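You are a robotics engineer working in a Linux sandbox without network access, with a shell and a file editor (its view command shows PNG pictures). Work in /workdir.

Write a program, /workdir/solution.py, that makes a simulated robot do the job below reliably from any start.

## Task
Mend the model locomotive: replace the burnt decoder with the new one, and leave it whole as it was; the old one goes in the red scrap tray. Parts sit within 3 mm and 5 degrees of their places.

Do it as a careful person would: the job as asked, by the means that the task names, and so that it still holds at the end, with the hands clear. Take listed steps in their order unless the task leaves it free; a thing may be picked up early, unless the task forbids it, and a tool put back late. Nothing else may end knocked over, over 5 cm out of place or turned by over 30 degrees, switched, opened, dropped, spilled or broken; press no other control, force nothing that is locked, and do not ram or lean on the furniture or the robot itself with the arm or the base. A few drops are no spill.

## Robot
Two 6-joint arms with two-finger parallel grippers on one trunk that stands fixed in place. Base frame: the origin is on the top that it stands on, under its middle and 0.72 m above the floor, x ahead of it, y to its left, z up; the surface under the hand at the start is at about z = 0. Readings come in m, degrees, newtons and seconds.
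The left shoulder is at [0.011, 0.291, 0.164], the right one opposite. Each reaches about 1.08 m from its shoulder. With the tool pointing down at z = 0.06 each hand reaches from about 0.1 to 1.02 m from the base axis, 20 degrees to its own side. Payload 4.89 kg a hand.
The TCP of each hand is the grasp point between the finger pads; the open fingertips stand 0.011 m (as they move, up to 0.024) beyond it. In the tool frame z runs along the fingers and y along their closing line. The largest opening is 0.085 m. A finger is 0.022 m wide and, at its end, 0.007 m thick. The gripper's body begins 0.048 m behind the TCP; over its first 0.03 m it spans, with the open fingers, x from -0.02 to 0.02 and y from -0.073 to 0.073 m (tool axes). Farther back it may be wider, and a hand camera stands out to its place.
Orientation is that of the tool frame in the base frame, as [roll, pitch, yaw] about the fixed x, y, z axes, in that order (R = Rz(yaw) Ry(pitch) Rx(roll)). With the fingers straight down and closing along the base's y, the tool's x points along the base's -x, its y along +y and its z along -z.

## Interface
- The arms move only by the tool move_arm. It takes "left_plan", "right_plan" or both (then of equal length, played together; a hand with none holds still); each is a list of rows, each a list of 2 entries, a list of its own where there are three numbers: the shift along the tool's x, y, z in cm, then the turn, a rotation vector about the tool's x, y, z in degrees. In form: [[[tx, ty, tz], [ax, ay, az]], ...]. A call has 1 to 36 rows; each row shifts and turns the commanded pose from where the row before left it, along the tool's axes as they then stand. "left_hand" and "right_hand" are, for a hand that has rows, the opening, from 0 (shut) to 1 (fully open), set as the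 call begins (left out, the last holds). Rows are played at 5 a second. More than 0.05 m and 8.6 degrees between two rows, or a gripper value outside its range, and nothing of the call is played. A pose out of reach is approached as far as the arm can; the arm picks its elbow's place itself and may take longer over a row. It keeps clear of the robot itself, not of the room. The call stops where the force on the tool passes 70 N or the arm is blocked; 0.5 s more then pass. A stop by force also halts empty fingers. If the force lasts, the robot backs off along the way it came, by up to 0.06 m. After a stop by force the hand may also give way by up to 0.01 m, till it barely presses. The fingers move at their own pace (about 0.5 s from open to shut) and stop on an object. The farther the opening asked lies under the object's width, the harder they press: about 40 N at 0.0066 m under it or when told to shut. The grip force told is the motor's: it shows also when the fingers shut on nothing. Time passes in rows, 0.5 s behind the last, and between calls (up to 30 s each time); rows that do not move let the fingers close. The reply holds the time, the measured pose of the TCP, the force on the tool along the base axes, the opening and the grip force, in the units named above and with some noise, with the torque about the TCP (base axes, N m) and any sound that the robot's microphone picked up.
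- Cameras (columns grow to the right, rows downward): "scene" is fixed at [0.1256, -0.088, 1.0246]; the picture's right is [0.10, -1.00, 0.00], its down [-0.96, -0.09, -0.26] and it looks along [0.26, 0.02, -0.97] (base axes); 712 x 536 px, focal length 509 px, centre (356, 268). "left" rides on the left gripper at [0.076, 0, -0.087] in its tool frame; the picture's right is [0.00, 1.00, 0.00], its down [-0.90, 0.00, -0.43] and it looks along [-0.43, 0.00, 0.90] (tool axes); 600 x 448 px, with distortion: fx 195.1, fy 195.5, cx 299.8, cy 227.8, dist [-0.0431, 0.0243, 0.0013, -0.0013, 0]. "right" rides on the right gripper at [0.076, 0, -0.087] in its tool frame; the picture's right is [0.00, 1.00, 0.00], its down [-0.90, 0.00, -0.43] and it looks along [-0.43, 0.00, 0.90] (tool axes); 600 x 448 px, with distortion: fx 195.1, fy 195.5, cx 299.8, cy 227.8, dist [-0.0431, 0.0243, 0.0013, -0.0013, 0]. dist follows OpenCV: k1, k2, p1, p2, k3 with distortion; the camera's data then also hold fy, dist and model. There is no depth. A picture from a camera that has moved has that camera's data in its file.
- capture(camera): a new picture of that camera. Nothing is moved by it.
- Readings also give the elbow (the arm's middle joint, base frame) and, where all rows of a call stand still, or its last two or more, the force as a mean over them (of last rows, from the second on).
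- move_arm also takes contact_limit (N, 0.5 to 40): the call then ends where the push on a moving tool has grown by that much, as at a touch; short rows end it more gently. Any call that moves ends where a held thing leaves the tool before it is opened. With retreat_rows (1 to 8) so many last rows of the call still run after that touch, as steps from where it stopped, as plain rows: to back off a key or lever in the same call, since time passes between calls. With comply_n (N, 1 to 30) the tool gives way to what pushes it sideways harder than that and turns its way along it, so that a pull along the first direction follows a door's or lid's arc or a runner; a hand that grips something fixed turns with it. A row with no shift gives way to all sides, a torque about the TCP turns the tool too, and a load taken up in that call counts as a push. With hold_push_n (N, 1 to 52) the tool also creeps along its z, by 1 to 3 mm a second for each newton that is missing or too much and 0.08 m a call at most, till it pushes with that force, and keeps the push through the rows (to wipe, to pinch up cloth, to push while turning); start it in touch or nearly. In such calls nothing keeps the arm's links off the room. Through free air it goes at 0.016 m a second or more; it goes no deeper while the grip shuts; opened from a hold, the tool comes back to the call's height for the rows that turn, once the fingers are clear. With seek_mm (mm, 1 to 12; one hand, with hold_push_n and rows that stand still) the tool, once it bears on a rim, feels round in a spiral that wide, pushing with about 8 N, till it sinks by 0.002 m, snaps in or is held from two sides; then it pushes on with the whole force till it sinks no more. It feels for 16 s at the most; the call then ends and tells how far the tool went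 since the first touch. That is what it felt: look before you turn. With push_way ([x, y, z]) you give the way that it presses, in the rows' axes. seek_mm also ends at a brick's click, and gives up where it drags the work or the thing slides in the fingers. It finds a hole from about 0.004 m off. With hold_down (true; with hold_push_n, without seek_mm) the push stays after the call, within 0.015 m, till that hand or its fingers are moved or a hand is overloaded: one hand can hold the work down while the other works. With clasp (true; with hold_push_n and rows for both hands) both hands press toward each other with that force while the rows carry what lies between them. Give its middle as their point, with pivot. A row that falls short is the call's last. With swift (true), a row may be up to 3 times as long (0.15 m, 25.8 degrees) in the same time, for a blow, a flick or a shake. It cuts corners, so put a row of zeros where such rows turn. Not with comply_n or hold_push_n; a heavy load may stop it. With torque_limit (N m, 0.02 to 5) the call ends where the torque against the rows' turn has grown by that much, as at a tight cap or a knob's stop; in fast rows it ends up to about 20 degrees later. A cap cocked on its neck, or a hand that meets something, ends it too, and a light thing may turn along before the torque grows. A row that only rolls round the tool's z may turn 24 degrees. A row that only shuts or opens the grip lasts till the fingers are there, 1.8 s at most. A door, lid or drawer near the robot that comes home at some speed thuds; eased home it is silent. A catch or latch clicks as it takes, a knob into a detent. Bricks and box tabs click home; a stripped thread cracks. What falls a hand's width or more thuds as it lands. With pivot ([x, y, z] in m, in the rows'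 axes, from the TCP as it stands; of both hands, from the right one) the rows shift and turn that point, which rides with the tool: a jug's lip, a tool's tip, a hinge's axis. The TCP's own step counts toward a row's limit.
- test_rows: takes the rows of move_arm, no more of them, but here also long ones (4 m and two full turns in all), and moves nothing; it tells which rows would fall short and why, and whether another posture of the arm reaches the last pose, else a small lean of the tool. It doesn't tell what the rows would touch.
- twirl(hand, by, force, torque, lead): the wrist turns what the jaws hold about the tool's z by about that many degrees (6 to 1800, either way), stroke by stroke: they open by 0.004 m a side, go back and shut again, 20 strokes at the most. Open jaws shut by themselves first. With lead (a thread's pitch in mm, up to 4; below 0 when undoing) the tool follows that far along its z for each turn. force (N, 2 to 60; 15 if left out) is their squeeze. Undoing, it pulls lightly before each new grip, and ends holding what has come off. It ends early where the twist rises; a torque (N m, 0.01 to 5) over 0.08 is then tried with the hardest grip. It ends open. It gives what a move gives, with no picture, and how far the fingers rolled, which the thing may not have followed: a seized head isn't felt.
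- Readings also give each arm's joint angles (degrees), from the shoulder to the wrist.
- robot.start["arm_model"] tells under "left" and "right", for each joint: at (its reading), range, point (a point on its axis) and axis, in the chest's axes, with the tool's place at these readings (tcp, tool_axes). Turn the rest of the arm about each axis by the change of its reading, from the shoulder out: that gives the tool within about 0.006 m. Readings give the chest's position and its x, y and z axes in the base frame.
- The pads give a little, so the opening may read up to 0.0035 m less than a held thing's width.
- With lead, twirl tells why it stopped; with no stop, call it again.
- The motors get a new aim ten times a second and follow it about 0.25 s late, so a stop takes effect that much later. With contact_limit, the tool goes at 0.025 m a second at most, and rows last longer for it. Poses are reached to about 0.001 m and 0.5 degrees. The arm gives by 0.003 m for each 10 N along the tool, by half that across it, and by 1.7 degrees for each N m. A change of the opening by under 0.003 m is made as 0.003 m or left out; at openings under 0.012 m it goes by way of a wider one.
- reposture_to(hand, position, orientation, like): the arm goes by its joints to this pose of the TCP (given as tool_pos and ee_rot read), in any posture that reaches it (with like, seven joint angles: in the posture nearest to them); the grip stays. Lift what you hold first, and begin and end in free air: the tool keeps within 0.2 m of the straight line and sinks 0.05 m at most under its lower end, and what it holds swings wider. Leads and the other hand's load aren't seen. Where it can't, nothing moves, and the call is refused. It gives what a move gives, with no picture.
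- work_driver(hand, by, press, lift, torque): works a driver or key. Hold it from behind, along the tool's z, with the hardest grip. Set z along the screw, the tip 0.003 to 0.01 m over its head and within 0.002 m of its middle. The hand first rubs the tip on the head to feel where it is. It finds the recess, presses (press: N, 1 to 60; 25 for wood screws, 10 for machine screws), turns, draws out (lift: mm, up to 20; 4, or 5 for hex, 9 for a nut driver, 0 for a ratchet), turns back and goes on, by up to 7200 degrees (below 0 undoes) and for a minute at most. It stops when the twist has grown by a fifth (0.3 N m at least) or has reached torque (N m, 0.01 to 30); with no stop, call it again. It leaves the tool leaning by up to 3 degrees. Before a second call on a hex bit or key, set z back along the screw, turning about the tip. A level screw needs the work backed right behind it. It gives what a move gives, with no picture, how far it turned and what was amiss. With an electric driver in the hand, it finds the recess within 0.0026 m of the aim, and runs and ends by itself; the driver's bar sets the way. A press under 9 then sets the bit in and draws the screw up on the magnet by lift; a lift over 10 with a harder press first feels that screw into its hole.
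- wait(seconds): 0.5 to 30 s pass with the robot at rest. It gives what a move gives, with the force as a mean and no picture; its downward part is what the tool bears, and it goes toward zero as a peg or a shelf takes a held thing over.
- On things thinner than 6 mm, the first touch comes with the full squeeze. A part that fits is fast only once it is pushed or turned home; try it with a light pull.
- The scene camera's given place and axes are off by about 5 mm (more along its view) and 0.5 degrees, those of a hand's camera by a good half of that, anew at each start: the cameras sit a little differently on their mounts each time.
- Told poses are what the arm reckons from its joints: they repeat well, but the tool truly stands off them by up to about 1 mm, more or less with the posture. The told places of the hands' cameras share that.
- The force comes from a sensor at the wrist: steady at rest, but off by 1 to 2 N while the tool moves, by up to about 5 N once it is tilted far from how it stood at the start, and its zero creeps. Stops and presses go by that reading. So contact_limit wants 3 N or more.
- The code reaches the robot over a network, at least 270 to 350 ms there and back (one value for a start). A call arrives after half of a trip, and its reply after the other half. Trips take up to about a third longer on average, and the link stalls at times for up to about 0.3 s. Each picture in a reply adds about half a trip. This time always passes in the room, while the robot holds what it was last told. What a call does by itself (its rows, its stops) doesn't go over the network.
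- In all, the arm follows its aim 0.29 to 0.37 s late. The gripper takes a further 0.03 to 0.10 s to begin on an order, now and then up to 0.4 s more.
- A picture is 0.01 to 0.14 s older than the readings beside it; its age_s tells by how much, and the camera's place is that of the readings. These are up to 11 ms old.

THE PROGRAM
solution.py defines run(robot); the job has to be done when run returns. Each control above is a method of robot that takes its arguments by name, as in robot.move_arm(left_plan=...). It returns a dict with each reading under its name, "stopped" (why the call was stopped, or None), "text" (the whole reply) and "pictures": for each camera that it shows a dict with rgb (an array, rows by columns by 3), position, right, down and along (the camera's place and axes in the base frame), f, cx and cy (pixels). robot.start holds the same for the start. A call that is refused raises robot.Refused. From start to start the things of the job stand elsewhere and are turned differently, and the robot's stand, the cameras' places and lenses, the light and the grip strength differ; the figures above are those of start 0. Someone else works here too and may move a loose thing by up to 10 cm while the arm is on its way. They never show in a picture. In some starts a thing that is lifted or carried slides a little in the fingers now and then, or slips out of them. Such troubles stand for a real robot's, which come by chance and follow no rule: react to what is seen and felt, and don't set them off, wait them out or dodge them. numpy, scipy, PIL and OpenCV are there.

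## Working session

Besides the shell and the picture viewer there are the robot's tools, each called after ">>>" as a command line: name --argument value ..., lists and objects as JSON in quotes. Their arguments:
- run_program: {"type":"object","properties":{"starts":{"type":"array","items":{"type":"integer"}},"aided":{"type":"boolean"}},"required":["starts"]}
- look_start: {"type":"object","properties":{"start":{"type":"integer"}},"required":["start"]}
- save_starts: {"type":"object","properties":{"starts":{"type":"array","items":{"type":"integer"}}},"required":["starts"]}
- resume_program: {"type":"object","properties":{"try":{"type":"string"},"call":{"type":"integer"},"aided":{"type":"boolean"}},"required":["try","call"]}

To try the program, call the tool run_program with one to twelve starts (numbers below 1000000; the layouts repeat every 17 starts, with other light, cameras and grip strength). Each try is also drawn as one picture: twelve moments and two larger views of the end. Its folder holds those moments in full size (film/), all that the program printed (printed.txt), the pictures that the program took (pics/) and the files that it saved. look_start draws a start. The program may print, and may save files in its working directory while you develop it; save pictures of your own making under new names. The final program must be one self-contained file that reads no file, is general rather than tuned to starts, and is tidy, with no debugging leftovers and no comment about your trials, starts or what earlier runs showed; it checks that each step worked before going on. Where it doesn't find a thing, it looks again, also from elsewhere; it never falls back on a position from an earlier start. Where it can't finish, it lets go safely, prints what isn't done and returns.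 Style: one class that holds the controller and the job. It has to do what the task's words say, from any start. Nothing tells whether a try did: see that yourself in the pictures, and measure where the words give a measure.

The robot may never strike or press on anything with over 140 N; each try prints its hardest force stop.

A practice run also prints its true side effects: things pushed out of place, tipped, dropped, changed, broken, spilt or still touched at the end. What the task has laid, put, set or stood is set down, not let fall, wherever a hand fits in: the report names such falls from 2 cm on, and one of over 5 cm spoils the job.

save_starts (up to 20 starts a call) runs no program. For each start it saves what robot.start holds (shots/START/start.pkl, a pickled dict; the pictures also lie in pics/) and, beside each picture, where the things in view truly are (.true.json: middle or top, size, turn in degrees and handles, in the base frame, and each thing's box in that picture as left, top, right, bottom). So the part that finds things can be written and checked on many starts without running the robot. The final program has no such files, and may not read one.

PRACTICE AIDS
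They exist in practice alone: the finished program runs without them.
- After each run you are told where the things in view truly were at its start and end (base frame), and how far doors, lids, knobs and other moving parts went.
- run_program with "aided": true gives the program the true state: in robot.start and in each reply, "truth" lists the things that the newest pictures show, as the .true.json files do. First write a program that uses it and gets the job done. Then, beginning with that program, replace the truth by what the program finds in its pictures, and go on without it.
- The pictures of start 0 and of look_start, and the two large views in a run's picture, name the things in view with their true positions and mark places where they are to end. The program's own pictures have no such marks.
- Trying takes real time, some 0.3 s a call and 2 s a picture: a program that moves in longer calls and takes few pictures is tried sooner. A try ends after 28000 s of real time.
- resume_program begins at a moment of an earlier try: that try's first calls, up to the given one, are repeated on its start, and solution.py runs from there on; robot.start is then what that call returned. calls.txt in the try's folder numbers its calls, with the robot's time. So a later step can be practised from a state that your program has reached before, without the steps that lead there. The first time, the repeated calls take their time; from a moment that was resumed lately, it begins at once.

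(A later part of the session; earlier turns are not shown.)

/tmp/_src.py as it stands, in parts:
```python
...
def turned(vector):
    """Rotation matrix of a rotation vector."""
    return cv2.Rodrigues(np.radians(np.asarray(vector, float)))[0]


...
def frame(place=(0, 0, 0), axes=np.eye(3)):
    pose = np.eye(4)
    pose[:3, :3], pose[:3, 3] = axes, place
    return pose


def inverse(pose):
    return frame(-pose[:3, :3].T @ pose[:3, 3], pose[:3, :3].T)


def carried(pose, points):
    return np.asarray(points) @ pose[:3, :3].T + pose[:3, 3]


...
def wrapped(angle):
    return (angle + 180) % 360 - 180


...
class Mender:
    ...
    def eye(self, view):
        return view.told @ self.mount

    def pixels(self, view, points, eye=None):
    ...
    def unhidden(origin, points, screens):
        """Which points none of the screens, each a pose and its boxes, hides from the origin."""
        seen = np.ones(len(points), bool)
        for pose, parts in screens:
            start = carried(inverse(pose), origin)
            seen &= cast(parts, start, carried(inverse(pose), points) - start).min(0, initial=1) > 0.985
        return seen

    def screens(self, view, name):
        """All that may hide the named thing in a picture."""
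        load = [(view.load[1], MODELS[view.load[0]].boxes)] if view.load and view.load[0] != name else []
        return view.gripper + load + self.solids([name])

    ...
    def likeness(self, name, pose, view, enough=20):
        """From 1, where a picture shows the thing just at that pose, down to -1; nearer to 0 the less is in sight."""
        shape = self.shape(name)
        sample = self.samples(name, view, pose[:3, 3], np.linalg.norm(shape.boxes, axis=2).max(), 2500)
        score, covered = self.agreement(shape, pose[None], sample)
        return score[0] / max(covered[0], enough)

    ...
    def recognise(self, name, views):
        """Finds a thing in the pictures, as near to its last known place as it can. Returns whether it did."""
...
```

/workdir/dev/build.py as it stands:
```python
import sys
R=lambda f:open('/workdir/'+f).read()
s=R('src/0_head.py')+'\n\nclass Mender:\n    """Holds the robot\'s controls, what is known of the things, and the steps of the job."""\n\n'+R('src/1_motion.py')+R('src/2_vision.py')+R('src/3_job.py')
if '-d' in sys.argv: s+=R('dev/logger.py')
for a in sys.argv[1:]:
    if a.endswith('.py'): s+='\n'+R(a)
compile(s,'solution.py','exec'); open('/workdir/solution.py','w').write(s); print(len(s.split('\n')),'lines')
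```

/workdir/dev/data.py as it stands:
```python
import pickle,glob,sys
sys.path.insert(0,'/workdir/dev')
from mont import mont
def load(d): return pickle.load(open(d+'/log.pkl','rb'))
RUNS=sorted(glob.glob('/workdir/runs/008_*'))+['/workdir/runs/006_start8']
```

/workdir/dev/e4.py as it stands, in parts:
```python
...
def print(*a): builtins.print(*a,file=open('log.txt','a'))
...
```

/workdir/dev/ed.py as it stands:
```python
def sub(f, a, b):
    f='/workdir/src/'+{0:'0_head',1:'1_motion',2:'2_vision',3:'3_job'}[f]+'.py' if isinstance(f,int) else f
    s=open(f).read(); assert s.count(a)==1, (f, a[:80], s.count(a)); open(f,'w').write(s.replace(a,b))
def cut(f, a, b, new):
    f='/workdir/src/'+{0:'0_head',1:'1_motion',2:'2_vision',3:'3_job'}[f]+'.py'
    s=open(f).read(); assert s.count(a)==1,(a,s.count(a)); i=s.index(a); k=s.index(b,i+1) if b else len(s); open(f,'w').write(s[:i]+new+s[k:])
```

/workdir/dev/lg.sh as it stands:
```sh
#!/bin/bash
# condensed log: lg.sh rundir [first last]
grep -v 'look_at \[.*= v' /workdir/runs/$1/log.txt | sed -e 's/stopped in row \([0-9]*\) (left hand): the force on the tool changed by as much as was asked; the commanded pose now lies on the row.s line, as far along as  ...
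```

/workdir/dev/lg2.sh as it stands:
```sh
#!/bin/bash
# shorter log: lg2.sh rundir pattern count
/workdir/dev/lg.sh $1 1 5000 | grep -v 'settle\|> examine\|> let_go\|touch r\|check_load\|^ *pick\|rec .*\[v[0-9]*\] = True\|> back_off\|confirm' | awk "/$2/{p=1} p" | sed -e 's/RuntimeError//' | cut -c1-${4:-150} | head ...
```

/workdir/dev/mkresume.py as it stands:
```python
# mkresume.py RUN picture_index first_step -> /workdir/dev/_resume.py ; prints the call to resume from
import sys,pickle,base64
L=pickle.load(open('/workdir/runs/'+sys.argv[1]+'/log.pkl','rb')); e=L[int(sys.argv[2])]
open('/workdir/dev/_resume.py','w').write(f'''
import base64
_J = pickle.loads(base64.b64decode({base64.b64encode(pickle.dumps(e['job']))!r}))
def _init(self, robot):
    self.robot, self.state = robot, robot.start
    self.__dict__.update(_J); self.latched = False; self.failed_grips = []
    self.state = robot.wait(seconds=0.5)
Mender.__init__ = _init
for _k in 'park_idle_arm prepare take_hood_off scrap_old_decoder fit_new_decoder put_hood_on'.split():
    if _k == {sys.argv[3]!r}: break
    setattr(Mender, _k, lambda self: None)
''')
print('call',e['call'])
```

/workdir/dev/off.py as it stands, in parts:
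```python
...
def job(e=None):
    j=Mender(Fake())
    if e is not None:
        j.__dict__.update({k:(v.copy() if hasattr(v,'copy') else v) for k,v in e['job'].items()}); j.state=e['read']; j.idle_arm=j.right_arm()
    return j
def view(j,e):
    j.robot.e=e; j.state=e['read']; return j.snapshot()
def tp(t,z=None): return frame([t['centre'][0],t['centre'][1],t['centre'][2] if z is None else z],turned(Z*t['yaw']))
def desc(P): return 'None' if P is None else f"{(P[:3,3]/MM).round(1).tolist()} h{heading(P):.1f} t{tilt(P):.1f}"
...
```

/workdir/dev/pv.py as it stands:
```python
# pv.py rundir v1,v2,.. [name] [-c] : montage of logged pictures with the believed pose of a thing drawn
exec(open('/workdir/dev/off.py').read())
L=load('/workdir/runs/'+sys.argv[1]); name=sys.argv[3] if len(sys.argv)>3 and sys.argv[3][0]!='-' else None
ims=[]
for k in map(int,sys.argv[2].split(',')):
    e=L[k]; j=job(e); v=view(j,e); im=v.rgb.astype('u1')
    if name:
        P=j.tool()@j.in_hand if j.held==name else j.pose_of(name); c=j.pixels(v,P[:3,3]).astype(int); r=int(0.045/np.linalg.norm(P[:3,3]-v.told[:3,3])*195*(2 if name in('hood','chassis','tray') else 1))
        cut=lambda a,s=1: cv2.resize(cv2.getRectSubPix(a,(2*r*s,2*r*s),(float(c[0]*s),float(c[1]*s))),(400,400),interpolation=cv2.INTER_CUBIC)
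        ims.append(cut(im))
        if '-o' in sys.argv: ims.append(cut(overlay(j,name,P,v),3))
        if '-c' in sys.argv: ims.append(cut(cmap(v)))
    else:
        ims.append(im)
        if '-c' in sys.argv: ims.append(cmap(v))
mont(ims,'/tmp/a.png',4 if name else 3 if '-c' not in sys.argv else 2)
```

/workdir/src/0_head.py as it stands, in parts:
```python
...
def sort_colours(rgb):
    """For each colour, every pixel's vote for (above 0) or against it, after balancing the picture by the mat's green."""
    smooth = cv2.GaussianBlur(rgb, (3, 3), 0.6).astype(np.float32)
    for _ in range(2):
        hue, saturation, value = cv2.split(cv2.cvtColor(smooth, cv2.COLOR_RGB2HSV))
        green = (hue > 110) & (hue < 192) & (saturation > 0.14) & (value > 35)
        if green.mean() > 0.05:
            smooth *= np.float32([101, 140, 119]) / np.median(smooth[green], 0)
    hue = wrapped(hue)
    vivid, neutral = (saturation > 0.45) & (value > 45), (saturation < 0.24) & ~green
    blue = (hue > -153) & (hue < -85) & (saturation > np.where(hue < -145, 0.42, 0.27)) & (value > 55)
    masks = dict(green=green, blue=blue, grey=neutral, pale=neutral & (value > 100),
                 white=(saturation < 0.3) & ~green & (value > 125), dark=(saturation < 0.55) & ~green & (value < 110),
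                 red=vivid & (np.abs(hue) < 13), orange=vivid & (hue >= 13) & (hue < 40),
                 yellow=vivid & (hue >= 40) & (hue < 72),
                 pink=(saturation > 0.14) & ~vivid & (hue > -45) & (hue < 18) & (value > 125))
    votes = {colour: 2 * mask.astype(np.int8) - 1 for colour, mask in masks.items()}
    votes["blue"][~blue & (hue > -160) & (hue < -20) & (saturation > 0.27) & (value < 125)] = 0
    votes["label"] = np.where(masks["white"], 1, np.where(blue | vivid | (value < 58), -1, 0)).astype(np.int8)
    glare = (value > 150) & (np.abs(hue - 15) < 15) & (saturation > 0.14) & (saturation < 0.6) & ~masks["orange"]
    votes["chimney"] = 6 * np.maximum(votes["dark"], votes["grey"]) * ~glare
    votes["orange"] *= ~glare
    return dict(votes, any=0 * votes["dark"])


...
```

```bash
cd /workdir && dev/lg2.sh 016_start5 . 60 150; python3 dev/mkresume.py 014_start14 36 fit_new_decoder && python3 dev/build.py -d dev/_resume.py; grep -n 'v3[5-7]\b' runs/014_start14/log.txt | cut -c1-200 | head
```

```text
572.6 #1 > put_hood_on 
  rec hood [v0,v1] = True [360.9,240.6,48.5]h-104.3t90.3 TRUE [0.36,0.236,0.049] 80.0 90
  rec hood [v0,v1,v2] = True [360.9,240.7,48.4]h163.8t90.0 TRUE [0.36,0.236,0.049] 80.0 90
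 best_grip hood = None 
 best_grip hood list192 = grip([32.4,0.0,0.0]h180.0t90.0 [ 0. 90.  0.] o0.052 c11.08)  (11.6s)
 584.8 #8 > pick hood grip([32.4,0.0,0.0]h180.0t90.0 [ 0. 90.  0.] o0.052 c11.08)
 617.5 #18 > set_down list192
  feel_down [360.0,240.1,81.9]h-139.8t179.3 0.04 = -0.0008231 
  rec hood [v7,v8] = True [360.2,240.1,48.5]h26.0t89.6 TRUE [0.357,0.237,0.049] 40.0 90
  rec hood [v7,v8,v9] = True [360.0,239.9,48.4]h-16.1t89.9 TRUE [0.357,0.237,0.049] 40.0 90
 best_grip hood = None 
 best_grip hood list192 = grip([12.5,0.0,14.9]h180.0t140.0 [ 0. 40.  0.] o0.052 c3.62)  (6.3s)
 643.8 #32 > pick hood grip([12.5,0.0,14.9]h180.0t140.0 [ 0. 40.  0.] o0.052 c3.62)
 676.1 #42 > set_down list192
  feel_down [362.3,251.3,34.8]h-99.4t139.6 0.04 = -0.0004964 
  rec hood [v14,v15] = True [360.1,240.8,18.9]h79.9t0.6 TRUE [0.361,0.241,0.025] 80.0 0
  rec hood [v14,v15,v16] = True [360.0,240.8,19.1]h79.9t0.3 TRUE [0.361,0.241,0.025] 80.0 0
 best_grip hood = grip([-0.0,0.0,9.7]h180.0t180.0 [0. 0. 0.] o0.052 c0.00) 
 704.6 #56 > pick hood grip([-0.0,0.0,9.7]h180.0t180.0 [0. 0. 0.] o0.052 c0.00)
 729.4 #66 > press_home hood 0.075 0.0015
  rec holder [v20] = False [39.4,-274.1,0.0]h165.6t0.0
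  feel_down [164.0,14.8,81.1]h81.8t179.5 0.004 = 0.0008853 
      #77 756.2 {'hold_push_n': 26} ['heard: snap'] [0.1645,0.0145,0.0807] [-1.4,2.8,24.3] 0.04
 760.9 #79 > check_seated hood
    rec holder [v22] = False [39.4,-274.1,0.0]h165.6t0.0
   rec hood [v22,v23] = True [164.0,15.2,71.1]h-98.2t0.7 TRUE [0.165,0.015,0.077] -98.0 0
 check_seated hood = None [0.168,0.039,0.056] TRUE [0.165,0.015,0.077] -98.0 0 (1.4s)
767.6 #83 > withdraw 
END 771.7 calls 84 pics 24 cpu 29
call 121
1346 lines
109:  look_at [0.192, -0.182, 0.013] 0.125 new decoder [v34] = v35 [220.7, -203.7, 55.2]h142.0t170.0 (0.1s)
110:  recognise new decoder [v34,v35] = True [188.9, -186.7, 6.4]h-158.9t173.6 TRUE [0.189, -0.186, 0.009] 19.0 180 (0.7s)
111:  look_at [0.189, -0.187, 0.006] 0.125 new decoder [v34,v35] = v36 [210.8, -158.5, 47.6]h-127.9t170.0 (0.1s)
112:  recognise new decoder [v34,v35,v36] = True [189.2, -186.8, 6.1]h-160.8t178.2 TRUE [0.189, -0.186, 0.009] 19.0 180 (1.0s)
113: read_label [v34,v35,v36] = 0  (0.0s)
```

>>> resume_program --try "014_start14" --call 121 --aided true

```text
start 14: the program ran to its end; ended at 479 s after 114 calls; force stops 0; side effects: none; picture: runs/017_start14/film.png
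truly, at the start (base frame, m): locomotive chassis middle [0.214, -0.022, 0.056], turned -38.0 degrees; new decoder middle [0.271, -0.231, 0.011], turned 161.0 degrees; engine hood middle [0.233, -0.037, 0.077], turned -38.0 degrees; loco scrap top [0.429, -0.17, 0.004], turned -72.0 degrees; locomotive leaflet middle [0.62, -0.034, 0.133], turned -89.0 degrees; red scrap tray middle [0.429, -0.17, 0.013], turned -72.0 degrees
truly, at the end (base frame, m): locomotive chassis middle [0.214, -0.022, 0.056], turned -39.0 degrees; engine hood middle [0.233, -0.037, 0.077], turned -38.0 degrees; burnt decoder middle [0.458, -0.194, 0.019], turned -44.0 degrees; loco scrap top [0.429, -0.17, 0.004], turned -72.0 degrees; red scrap tray middle [0.429, -0.17, 0.013], turned -72.0 degrees; decoder holder middle [0.318, -0.241, 0.006], turned -87.0 degrees; locomotive leaflet middle [0.62, -0.034, 0.133], turned -89.0 degrees
The new decoder is in, the hood is back on and the old decoder lies in the scrap tray.
```

```bash
cd /workdir && dev/lg2.sh 017_start14 . 80 150
```

```text
233.1 #1 > fit_new_decoder 
   rec holder [v0] = False [318.1,-241.4,0.0]h93.1t0.0
   rec holder [v1] = False [318.1,-241.4,0.0]h93.1t0.0
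  rec new [v0,v1] = True [189.1,-186.6,6.1]h-160.8t178.8 TRUE [0.189,-0.186,0.009] 19.0 180
   rec holder [v2] = False [318.1,-241.4,0.0]h93.1t0.0
  rec new [v0,v1,v2] = True [189.0,-186.6,6.0]h-160.7t177.6 TRUE [0.189,-0.186,0.009] 19.0 180
 read_label [v0,v1,v2] = 0 
 best_grip new list603 = grip([0.0,8.2,-22.4]h90.0t20.0 [116. 116. -21.] o0.042 c14.97)  (2.9s)
 244.1 #8 > pick new grip([0.0,8.2,-22.4]h90.0t20.0 [116. 116. -21.] o0.042 c14.97)
 267.4 #18 > set_down list617
  rec holder [v6] = False [318.1,-241.4,0.0]h93.1t0.0
  feel_down [183.6,-182.6,26.6]h10.4t134.5 0.04 = -3.13e-05 
      TRUTH moved new [0.198,-0.18,0.012] -79.0 -> [0.193,-0.181,0.009] -79.0 90
   rec holder [v7] = False [318.1,-241.4,0.0]h93.1t0.0
   rec holder [v8] = False [318.1,-241.4,0.0]h93.1t0.0
  rec new [v7,v8] = True [196.6,-181.1,8.4]h101.2t89.8 TRUE [0.193,-0.181,0.009] -79.0 90
  rec new [v7,v8,v9] = True [196.8,-180.9,8.5]h101.1t88.3 TRUE [0.193,-0.181,0.009] -79.0 90
 read_label [v7,v8,v9] = 0 
 best_grip new list423 = grip([-0.0,15.3,18.3]h90.0t140.0 [ 31. -31.  86.] o0.042 c4.38)  (15.6s)
 295.8 #32 > pick new grip([-0.0,15.3,18.3]h90.0t140.0 [ 31. -31.  86.] o0.042 c4.38)
 328.0 #40 > set_down list438
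  feel_down [200.8,-256.8,33.7]h170.0t141.1 0.04 = -0.001313 
   rec holder [v14] = False [354.1,-227.8,0.0]h-177.1t0.0
   rec holder [v15] = False [354.1,-227.8,0.0]h-177.1t0.0
  rec new [v14,v15] = True [214.4,-260.1,12.2]h80.2t2.3 TRUE [0.214,-0.26,0.009] -100.0 0
   rec holder [v16] = False [354.1,-227.8,0.0]h-177.1t0.0
  rec new [v14,v15,v16] = True [214.6,-260.2,11.9]h79.9t0.7 TRUE [0.214,-0.26,0.009] -100.0 0
 read_label [v14,v15,v16] = 1.355 
 best_grip new = grip([-0.0,0.0,16.0]h180.0t180.0 [0. 0. 0.] o0.030 c0.00) 
 354.5 #54 > pick new grip([-0.0,0.0,16.0]h180.0t180.0 [0. 0. 0.] o0.030 c0.00)
  rec holder [v17] = False [354.1,-227.8,0.0]h-177.1t0.0
 376.1 #64 > press_home new 0.02 0
  rec holder [v19] = False [354.1,-227.8,0.0]h-177.1t0.0
  feel_down [252.0,-52.0,83.3]h140.9t179.0 0.004 = 0.0007712 
      #75 395.1 {'hold_push_n': 26} ['heard: snap'] [0.2522,-0.0519,0.0825] [-2.9,5.9,25.3] 0.018
 400.0 #77 > check_seated new
    rec holder [v23] = False [354.1,-227.8,0.0]h-177.1t0.0
   rec new [v22,v23] = True [250.9,-51.6,67.6]h-39.2t1.6 TRUE [0.251,-0.051,0.064] -39.0 0
 check_seated new = None [0.214,-0.022,0.056] TRUE [0.251,-0.051,0.064] -39.0 0 (1.4s)
406.5 #81 > put_hood_on 
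  rec hood [v24,v25] = True [300.2,120.9,19.1]h-39.8t0.6 TRUE [0.3,0.121,0.025] -40.0 0
  rec hood [v24,v25,v26] = True [300.3,121.0,19.2]h-39.8t0.8 TRUE [0.3,0.121,0.025] -40.0 0
 best_grip hood = grip([-0.0,0.0,9.7]h180.0t180.0 [0. 0. 0.] o0.052 c0.00) 
 420.1 #88 > pick hood grip([-0.0,0.0,9.7]h180.0t180.0 [0. 0. 0.] o0.052 c0.00)
 438.7 #96 > press_home hood 0.075 0.0015
  feel_down [233.4,-37.3,92.5]h141.3t179.8 0.004 = 0.00073 
      #107 460.9 {'hold_push_n': 26} ['heard: snap'] [0.2338,-0.0374,0.0918] [-3.2,5.7,26.4] 0.04
 466.0 #109 > check_seated hood
    rec holder [v32] = False [354.1,-227.8,0.0]h-177.1t0.0
    rec holder [v33] = False [354.1,-227.8,0.0]h-177.1t0.0
   rec hood [v32,v33] = True [233.3,-37.3,71.4]h-38.5t1.1 TRUE [0.233,-0.037,0.077] -38.0 0
 check_seated hood = None [0.214,-0.022,0.056] TRUE [0.233,-0.037,0.077] -38.0 0 (1.2s)
472.5 #113 > withdraw 
END 478.5 calls 114 pics 34 cpu 34
```

View /workdir/runs/017_start14/film.png

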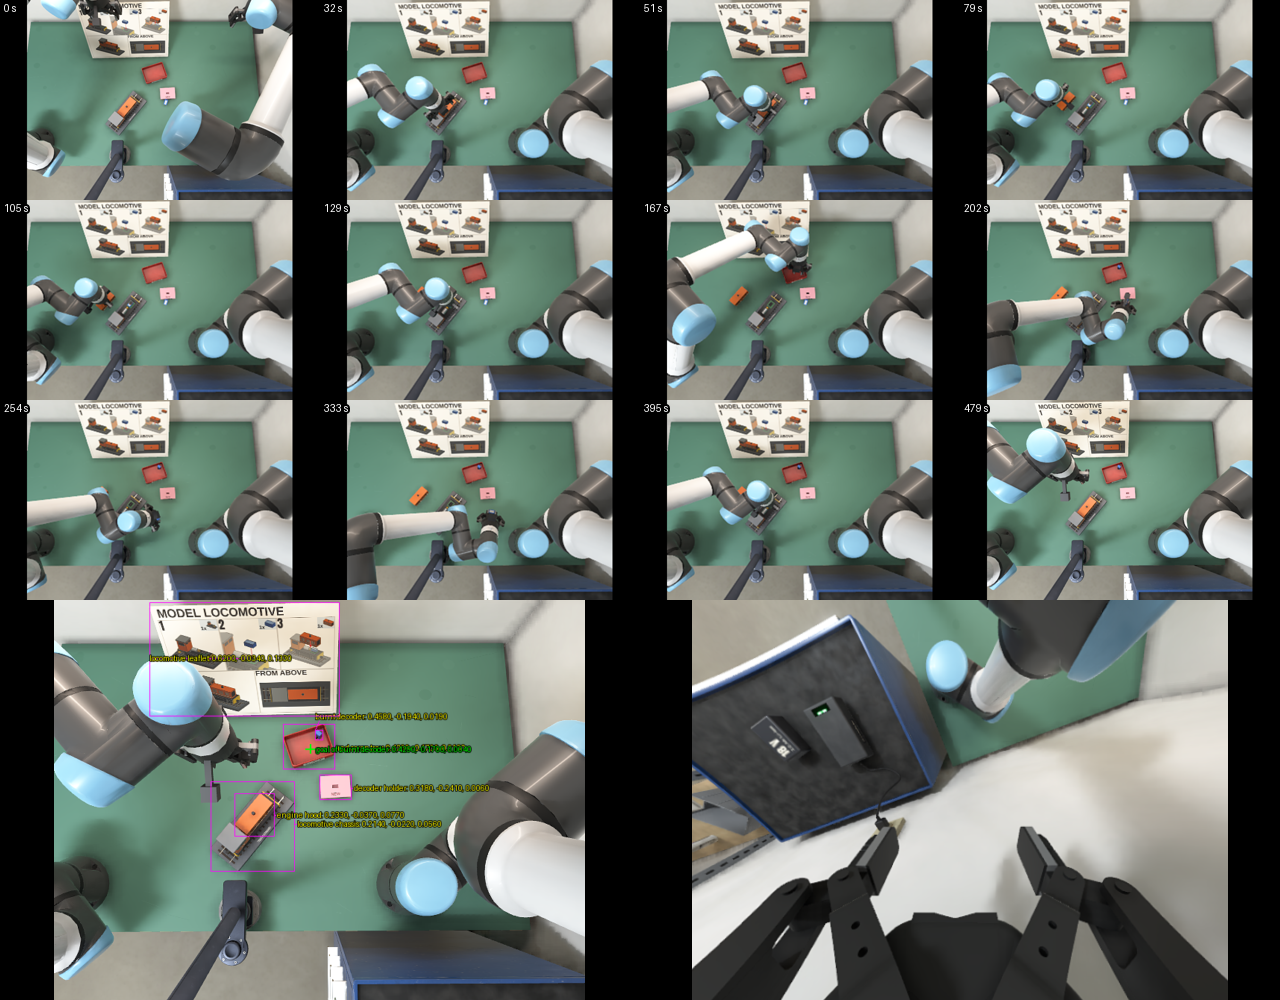

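```bash
cd /workdir && python3 dev/pv.py 017_start14 0,2,7,13,14,19 -c; grep -c 'recognise holder.*False' runs/01[0-7]*/log.txt | grep -v ':0'
```

```text
runs/010_start12/log.txt:1
runs/010_start13/log.txt:1
runs/010_start14/log.txt:2
runs/010_start3/log.txt:5
runs/010_start8/log.txt:2
runs/013_start14/log.txt:2
runs/013_start5/log.txt:1
runs/013_start7/log.txt:2
runs/014_start7/log.txt:9
runs/016_start5/log.txt:2
runs/017_start14/log.txt:14
```

View /tmp/a.png

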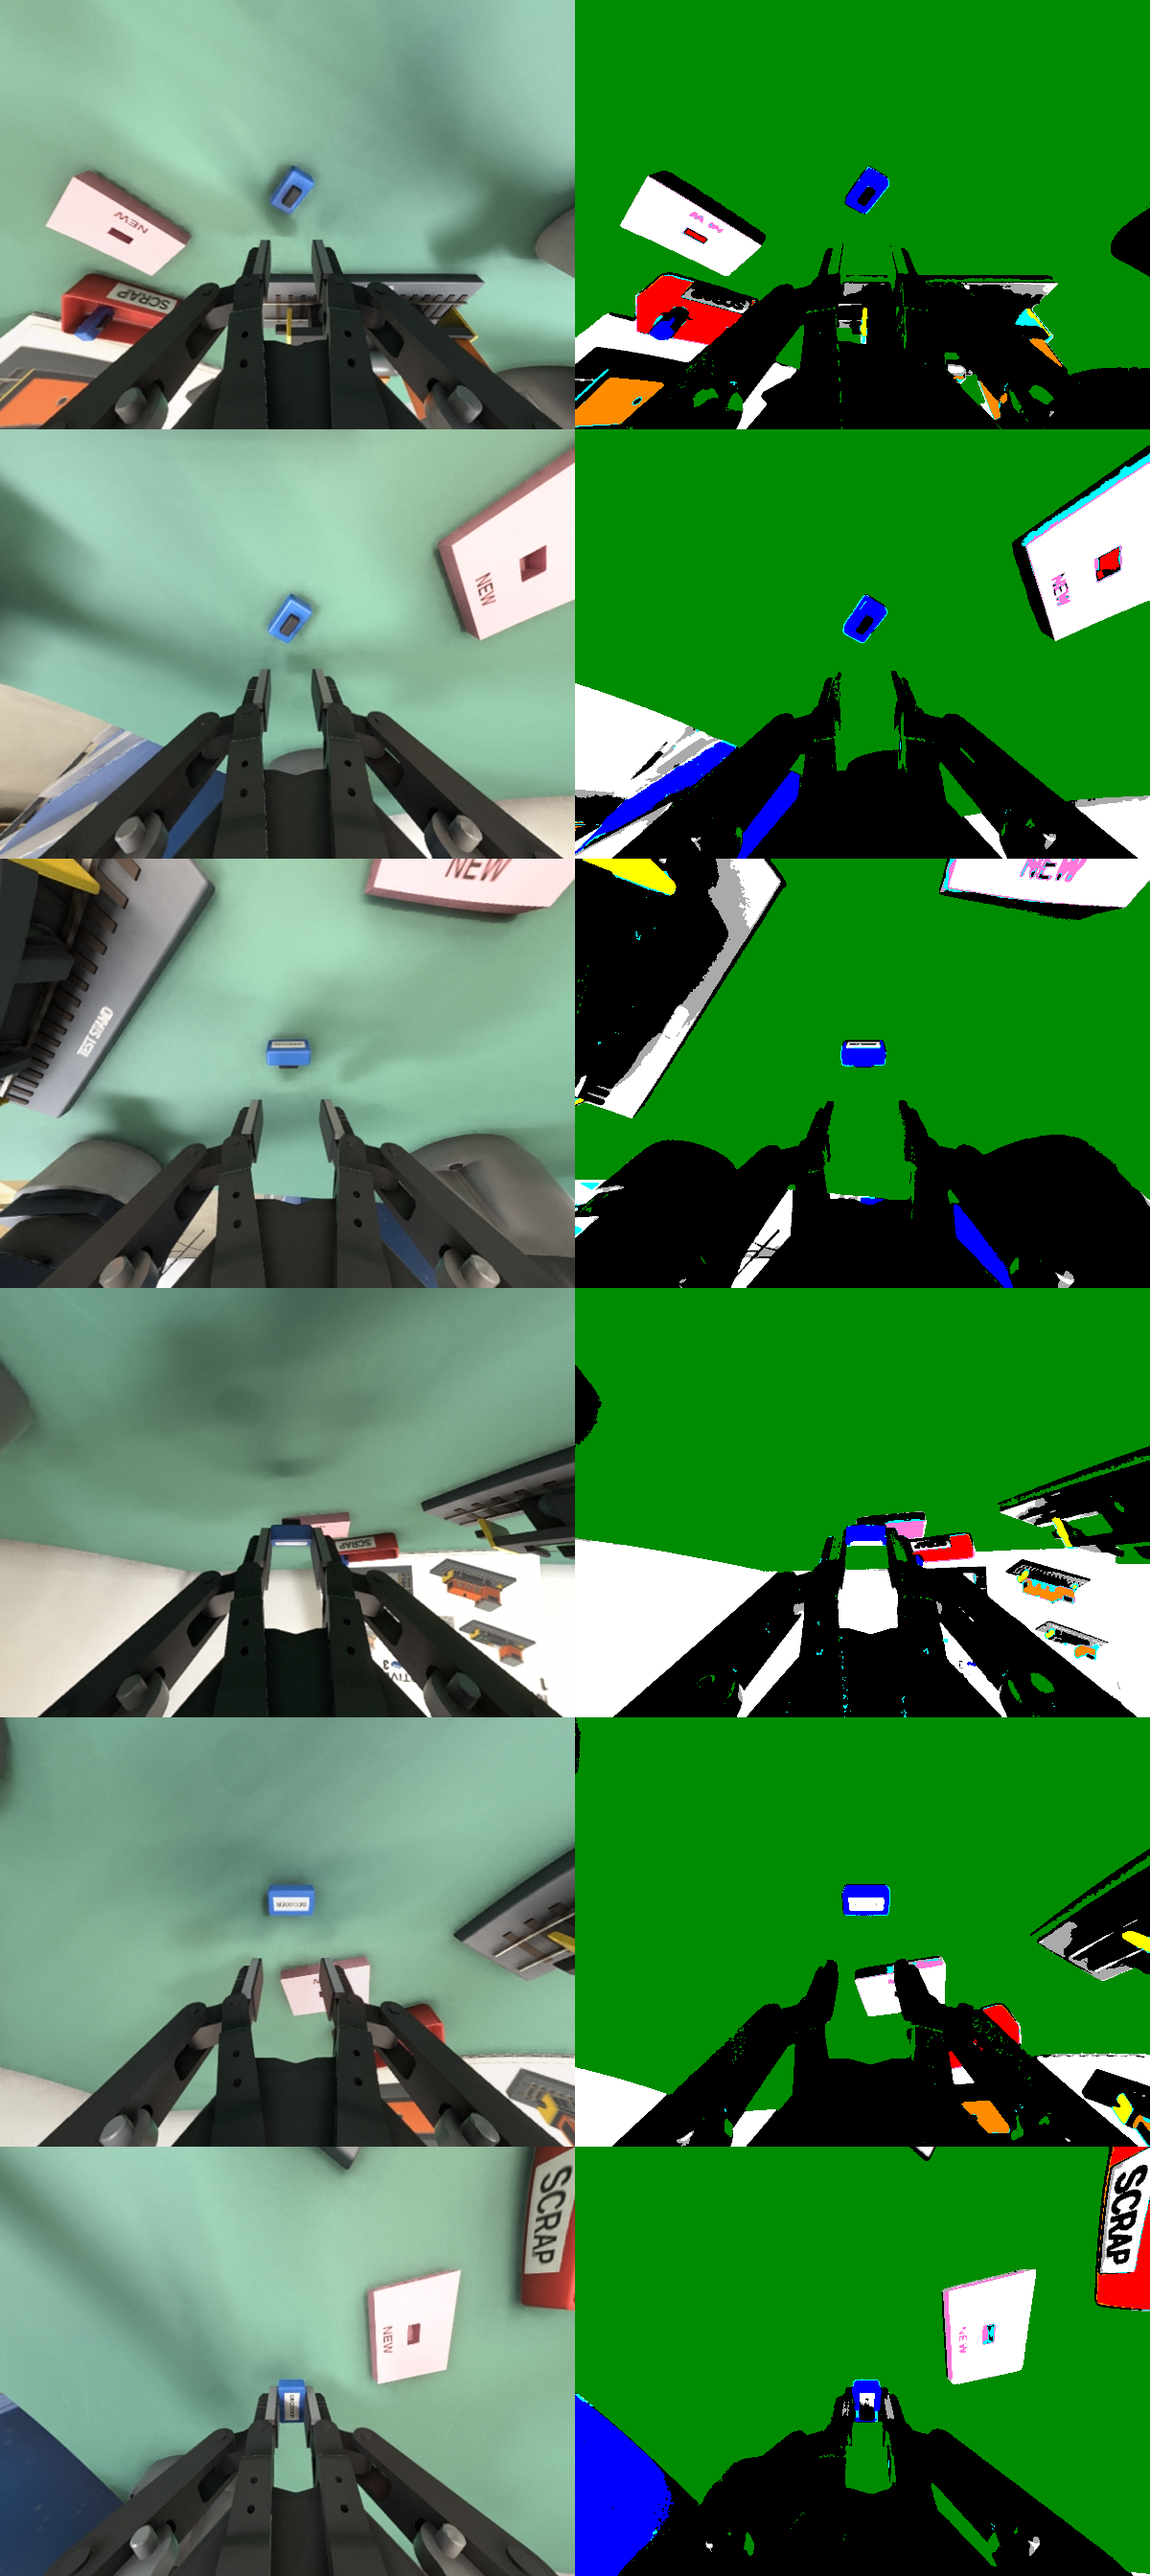

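```bash
cd /workdir && cat > /tmp/t11.py <<'E'
exec(open('/workdir/dev/off.py').read())
def hsv(rgb):
    smooth = cv2.GaussianBlur(rgb, (3, 3), 0.6).astype(np.float32)
    for _ in range(2):
        hue, saturation, value = cv2.split(cv2.cvtColor(smooth, cv2.COLOR_RGB2HSV))
        green = (hue > 110) & (hue < 192) & (saturation > 0.14) & (value > 35)
        if green.mean() > 0.05:
            smooth *= np.float32([101, 140, 119]) / np.median(smooth[green], 0)
    return np.dstack([wrapped(hue),saturation,value])
for r in sorted(glob.glob('/workdir/runs/01[02]_*')+glob.glob('/workdir/runs/009_*')+glob.glob('/workdir/runs/017_*')):
    try: L=load(r)
    except Exception: continue
    H=[];W=[]
    for e in L[::2]:
        t=e['truth'].get('decoder holder'); 
        j=job(e)
        P=tp(t,0) @ frame(axes=turned(Z*0)) if t else j.poses.get('holder')
        if P is None: continue
        v=view(j,e); a=hsv(v.rgb.astype('u1'))
        for out,pts,name in ((H,carried(P,[[x,y,0.012] for x in (-.02,.02) for y in (-.02,.02)]),'holder'),(W,carried(j.poses['leaflet'],[[0.012,y,0.012] for y in (-.15,-.05,.05,.15)]) if 'leaflet' in j.poses else None,'leaflet')):
            if pts is None: continue
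            loc=carried(inverse(j.eye(v)),pts); u=j.pixels(v,pts).round().astype(int)
            ok=(loc[:,2]>0.03)&(u>3).all(1)&(u<[596,444]).all(1)&j.unhidden(j.eye(v)[:3,3],pts,j.screens(v,name))
            if ok.sum()>=3: out.append(np.median(a[u[ok,1],u[ok,0]],0))
    f=lambda A:'-' if not len(A) else ' '.join(f'{n}{np.percentile(np.array(A)[:,k],[5,50,95]).round(p).tolist()}' for k,(n,p) in enumerate((('h',0),('s',2),('v',0))))
    print(r[14:],len(H),f(H),'|',len(W),f(W))
E
python3 /tmp/t11.py
```

```text
009_start0 22 h[-24.0, -14.0, -9.0] s[0.14, 0.2, 0.28] v[228.0, 256.0, 282.0] | 14 h[33.0, 37.0, 40.0] s[0.09, 0.1, 0.11] v[213.0, 222.0, 227.0]
009_start1 21 h[-13.0, -9.0, -7.0] s[0.28, 0.3, 0.31] v[261.0, 272.0, 286.0] | 13 h[28.0, 34.0, 43.0] s[0.09, 0.11, 0.14] v[202.0, 217.0, 226.0]
009_start7 19 h[-18.0, -12.0, -10.0] s[0.11, 0.16, 0.21] v[205.0, 216.0, 241.0] | 15 h[39.0, 45.0, 52.0] s[0.06, 0.07, 0.1] v[197.0, 212.0, 229.0]
009_start9 6 h[-13.0, -9.0, -7.0] s[0.24, 0.29, 0.3] v[246.0, 275.0, 296.0] | 5 h[34.0, 37.0, 45.0] s[0.1, 0.11, 0.13] v[198.0, 198.0, 217.0]
010_start10 15 h[-12.0, -9.0, -4.0] s[0.27, 0.29, 0.32] v[246.0, 283.0, 296.0] | 1 h[32.0, 32.0, 32.0] s[0.1, 0.1, 0.1] v[215.0, 215.0, 215.0]
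010_start11 17 h[-11.0, -7.0, -6.0] s[0.29, 0.31, 0.32] v[254.0, 286.0, 298.0] | 11 h[32.0, 36.0, 48.0] s[0.09, 0.13, 0.16] v[201.0, 208.0, 231.0]
010_start13 11 h[-20.0, -9.0, -7.0] s[0.18, 0.23, 0.28] v[224.0, 247.0, 273.0] | 4 h[34.0, 40.0, 44.0] s[0.1, 0.12, 0.14] v[200.0, 215.0, 220.0]
010_start14 10 h[-21.0, -11.0, -4.0] s[0.11, 0.21, 0.27] v[222.0, 236.0, 276.0] | 0 -
010_start15 6 h[-10.0, -8.0, -5.0] s[0.3, 0.32, 0.33] v[260.0, 281.0, 300.0] | 5 h[28.0, 32.0, 36.0] s[0.13, 0.15, 0.16] v[188.0, 199.0, 214.0]
010_start2 11 h[-12.0, -7.0, -6.0] s[0.28, 0.29, 0.31] v[249.0, 270.0, 291.0] | 6 h[32.0, 36.0, 46.0] s[0.09, 0.11, 0.14] v[203.0, 218.0, 241.0]
010_start3 6 h[-28.0, -11.0, -8.0] s[0.13, 0.25, 0.29] v[225.0, 245.0, 283.0] | 12 h[33.0, 37.0, 42.0] s[0.09, 0.12, 0.14] v[188.0, 198.0, 220.0]
010_start4 10 h[-17.0, -9.0, -2.0] s[0.16, 0.22, 0.27] v[229.0, 245.0, 257.0] | 1 h[35.0, 35.0, 35.0] s[0.11, 0.11, 0.11] v[225.0, 225.0, 225.0]
010_start5 15 h[-15.0, -13.0, -4.0] s[0.26, 0.28, 0.29] v[227.0, 247.0, 267.0] | 1 h[35.0, 35.0, 35.0] s[0.12, 0.12, 0.12] v[210.0, 210.0, 210.0]
010_start6 9 h[-13.0, -10.0, -7.0] s[0.27, 0.32, 0.33] v[239.0, 276.0, 296.0] | 1 h[25.0, 25.0, 25.0] s[0.14, 0.14, 0.14] v[255.0, 255.0, 255.0]
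010_start8 10 h[-24.0, -16.0, -5.0] s[0.11, 0.19, 0.27] v[217.0, 238.0, 259.0] | 2 h[36.0, 39.0, 43.0] s[0.1, 0.1, 0.1] v[195.0, 196.0, 196.0]
012_start10 6 h[-11.0, -9.0, -4.0] s[0.3, 0.3, 0.32] v[244.0, 281.0, 306.0] | 7 h[34.0, 38.0, 41.0] s[0.09, 0.12, 0.15] v[213.0, 221.0, 231.0]
012_start12 6 h[-14.0, -7.0, -5.0] s[0.29, 0.3, 0.31] v[211.0, 255.0, 286.0] | 5 h[46.0, 48.0, 50.0] s[0.06, 0.07, 0.12] v[174.0, 218.0, 223.0]
012_start16 5 h[-10.0, -9.0, -6.0] s[0.29, 0.3, 0.32] v[255.0, 262.0, 287.0] | 1 h[38.0, 38.0, 38.0] s[0.14, 0.14, 0.14] v[191.0, 191.0, 191.0]
012_start5 26 h[-15.0, -11.0, -4.0] s[0.2, 0.24, 0.29] v[248.0, 262.0, 268.0] | 23 h[34.0, 62.0, 89.0] s[0.01, 0.02, 0.12] v[199.0, 234.0, 239.0]
017_start14 3 h[-40.0, 12.0, 153.0] s[0.04, 0.04, 0.05] v[181.0, 184.0, 191.0] | 1 h[-170.0, -170.0, -170.0] s[0.04, 0.04, 0.04] v[201.0, 201.0, 201.0]
```

```bash
cd /workdir && python3 - <<'E'
exec(open('/workdir/dev/ed.py').read())
sub(0,'''    masks = dict(green=green''','''    rosy = ~vivid & (hue > -50) & (hue < 15)
    masks = dict(green=green''')
sub(0,'''pink=(saturation > 0.14) & ~vivid & (hue > -45) & (hue < 18) & (value > 125))''','''pink=rosy & (saturation > 0.1) & (value > 125))''')
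sub(0,'''    votes["label"] =''','''    votes["pink"][rosy & ~masks["pink"] & (value > 70)] = 0
    votes["label"] =''')
E
cat > /tmp/t12.py <<'E'
exec(open('/workdir/dev/off.py').read())
for r in sorted(glob.glob('/workdir/runs/01[02]_*')+glob.glob('/workdir/runs/009_*')+glob.glob('/workdir/runs/017_*')):
    try: L=load(r)
    except Exception: continue
    t=next((e['truth']['decoder holder'] for e in L if 'decoder holder' in e['truth']),None)
    j=job(L[0]); v=view(j,L[0]); j.poses.pop('holder',None); 
    if len(L)>1: j.poses.update({k:p for k,p in L[1]['job']['poses'].items() if k!='holder'})
    ok=j.recognise('holder',[v]); P=j.poses.get('holder')
    if P is None: P=L[0]['job']['poses'].get('holder')
    lk=[]
    if P is not None:
      for e in L[::2]:
        j=job(e); v=view(j,e); j.poses['holder']=P; lk.append(j.likeness('holder',P,v,150))
    print(r[14:],ok,desc(P),t and (t['centre'],t['yaw']),np.percentile(lk or [0],[0,10,50]).round(2))
E
python3 /tmp/t12.py
```

```text
009_start0 True [311.3, -232.3, 0.0] h-94.0 t0.0 ([0.312, -0.23, 0.006], -94.0) [-0.08  0.    0.94]
009_start1 True [280.6, -305.0, 0.0] h-84.6 t0.0 ([0.285, -0.299, 0.006], -83.0) [0.   0.   0.79]
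009_start7 True [227.6, -250.6, 0.0] h-71.9 t0.0 ([0.23, -0.254, 0.006], -72.0) [0.   0.   0.71]
009_start9 True [308.8, -281.3, 0.0] h74.4 t0.0 ([0.311, -0.282, 0.006], -107.0) [0. 0. 0.]
010_start10 True [264.9, -272.7, 0.0] h-84.4 t0.0 ([0.264, -0.269, 0.006], -85.0) [0.   0.   0.78]
010_start11 True [243.4, -243.8, 0.0] h-113.1 t0.0 ([0.242, -0.242, 0.006], -113.0) [-0.01  0.    0.12]
010_start13 True [242.2, -281.1, 0.0] h110.5 t0.0 ([0.241, -0.281, 0.006], -69.0) [-0.03  0.    0.  ]
010_start14 True [321.6, -239.2, 0.0] h94.4 t0.0 ([0.318, -0.241, 0.006], -87.0) [0.   0.   0.27]
010_start15 True [237.3, -281.9, 0.0] h-78.5 t0.0 ([0.24, -0.282, 0.006], -81.0) [0.   0.   0.01]
010_start2 True [148.1, -316.8, 0.0] h-51.2 t0.0 ([0.149, -0.314, 0.006], -51.0) [0.   0.   0.27]
010_start3 True [305.9, -204.0, 0.0] h-108.1 t0.0 ([0.307, -0.201, 0.006], -109.0) [0.   0.   0.07]
010_start4 True [307.0, -255.6, 0.0] h103.0 t0.0 ([0.311, -0.257, 0.006], -77.0) [0.   0.   0.69]
010_start5 True [45.7, -287.8, 0.0] h-105.5 t0.0 ([0.048, -0.287, 0.006], -105.0) [0.  0.  0.9]
010_start6 True [258.5, -284.3, 0.0] h-68.5 t0.0 ([0.259, -0.283, 0.006], -69.0) [-0.12  0.    0.19]
010_start8 True [358.0, -238.0, 0.0] h98.3 t0.0 ([0.361, -0.242, 0.006], -80.0) [-0.01  0.    0.49]
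012_start10 True [264.5, -272.5, 0.0] h94.5 t0.0 ([0.264, -0.269, 0.006], -85.0) [0.   0.   0.04]
012_start12 True [135.4, -248.6, 0.0] h-102.6 t0.0 ([0.139, -0.246, 0.006], -104.0) [0.   0.   0.47]
012_start16 True [246.9, -286.8, 0.0] h-98.0 t0.0 ([0.247, -0.285, 0.006], -96.0) [0. 0. 0.]
012_start5 True [38.4, -276.1, 0.0] h165.0 t0.0 ([0.048, -0.287, 0.006], -105.0) [-0.01  0.02  0.57]
017_start14 False [318.1, -241.4, 0.0] h93.1 t0.0 ([0.318, -0.241, 0.006], -87.0) [-0.86 -0.78  0.  ]
```

```bash
cd /workdir && cat > /tmp/t13.py <<'E'
exec(open('/tmp/t11.py').read().split('for r in sorted')[0])
L=load('/workdir/runs/017_start14')
for k,p in ((0,(100,215)),(2,(560,120)),(7,(470,15)),(19,(430,190))):
    e=L[k]; j=job(e); v=view(j,e); a=hsv(v.rgb.astype('u1')); print(k,v.rgb[p[1],p[0]],a[p[1],p[0]].round(2),np.median(v.rgb[:150,100:400].reshape(-1,3),0))
L=load('/workdir/runs/014_start14')
for k in (30,33,34,35,36):
    e=L[k]; j=job(e); v=view(j,e); print(k,np.median(v.rgb[:150,100:400].reshape(-1,3),0))
E
python3 /tmp/t13.py
```

```text
0 [253. 229. 228.] [1.3500e+01 5.0000e-02 1.8383e+02] [149. 198. 169.]
2 [255. 244. 244.] [8.3800e+01 1.0000e-02 1.7608e+02] [157. 205. 180.]
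7 [255. 235. 234.] [-3.4600e+00  7.0000e-02  1.8396e+02] [156. 194. 169.]
19 [165. 100. 101.] [ -1.05   0.36 123.69] [153. 201. 174.]
30 [115. 153. 128.]
33 [101. 134. 113.]
34 [102. 134. 112.]
35 [105. 149. 129.]
36 [108. 147. 125.]
```

```bash
cd /workdir && python3 - <<'E'
exec(open('/workdir/dev/ed.py').read())
sub(0,'''    votes["pink"][rosy & ~masks["pink"] & (value > 70)] = 0
''','''    votes["pink"][~masks["pink"] & (rosy & (value > 70) | (rgb[..., 0] > 250))] = 0
''')
E
python3 /tmp/t12.py | tail -4; python3 dev/build.py -d
```

```text
012_start12 True [135.4, -248.6, 0.0] h-102.6 t0.0 ([0.139, -0.246, 0.006], -104.0) [0.   0.   0.47]
012_start16 True [246.9, -286.8, 0.0] h-98.0 t0.0 ([0.247, -0.285, 0.006], -96.0) [0. 0. 0.]
012_start5 True [38.4, -276.1, 0.0] h165.0 t0.0 ([0.048, -0.287, 0.006], -105.0) [-0.01  0.02  0.57]
017_start14 False [318.1, -241.4, 0.0] h93.1 t0.0 ([0.318, -0.241, 0.006], -87.0) [-0.49 -0.09  0.  ]
1336 lines
```

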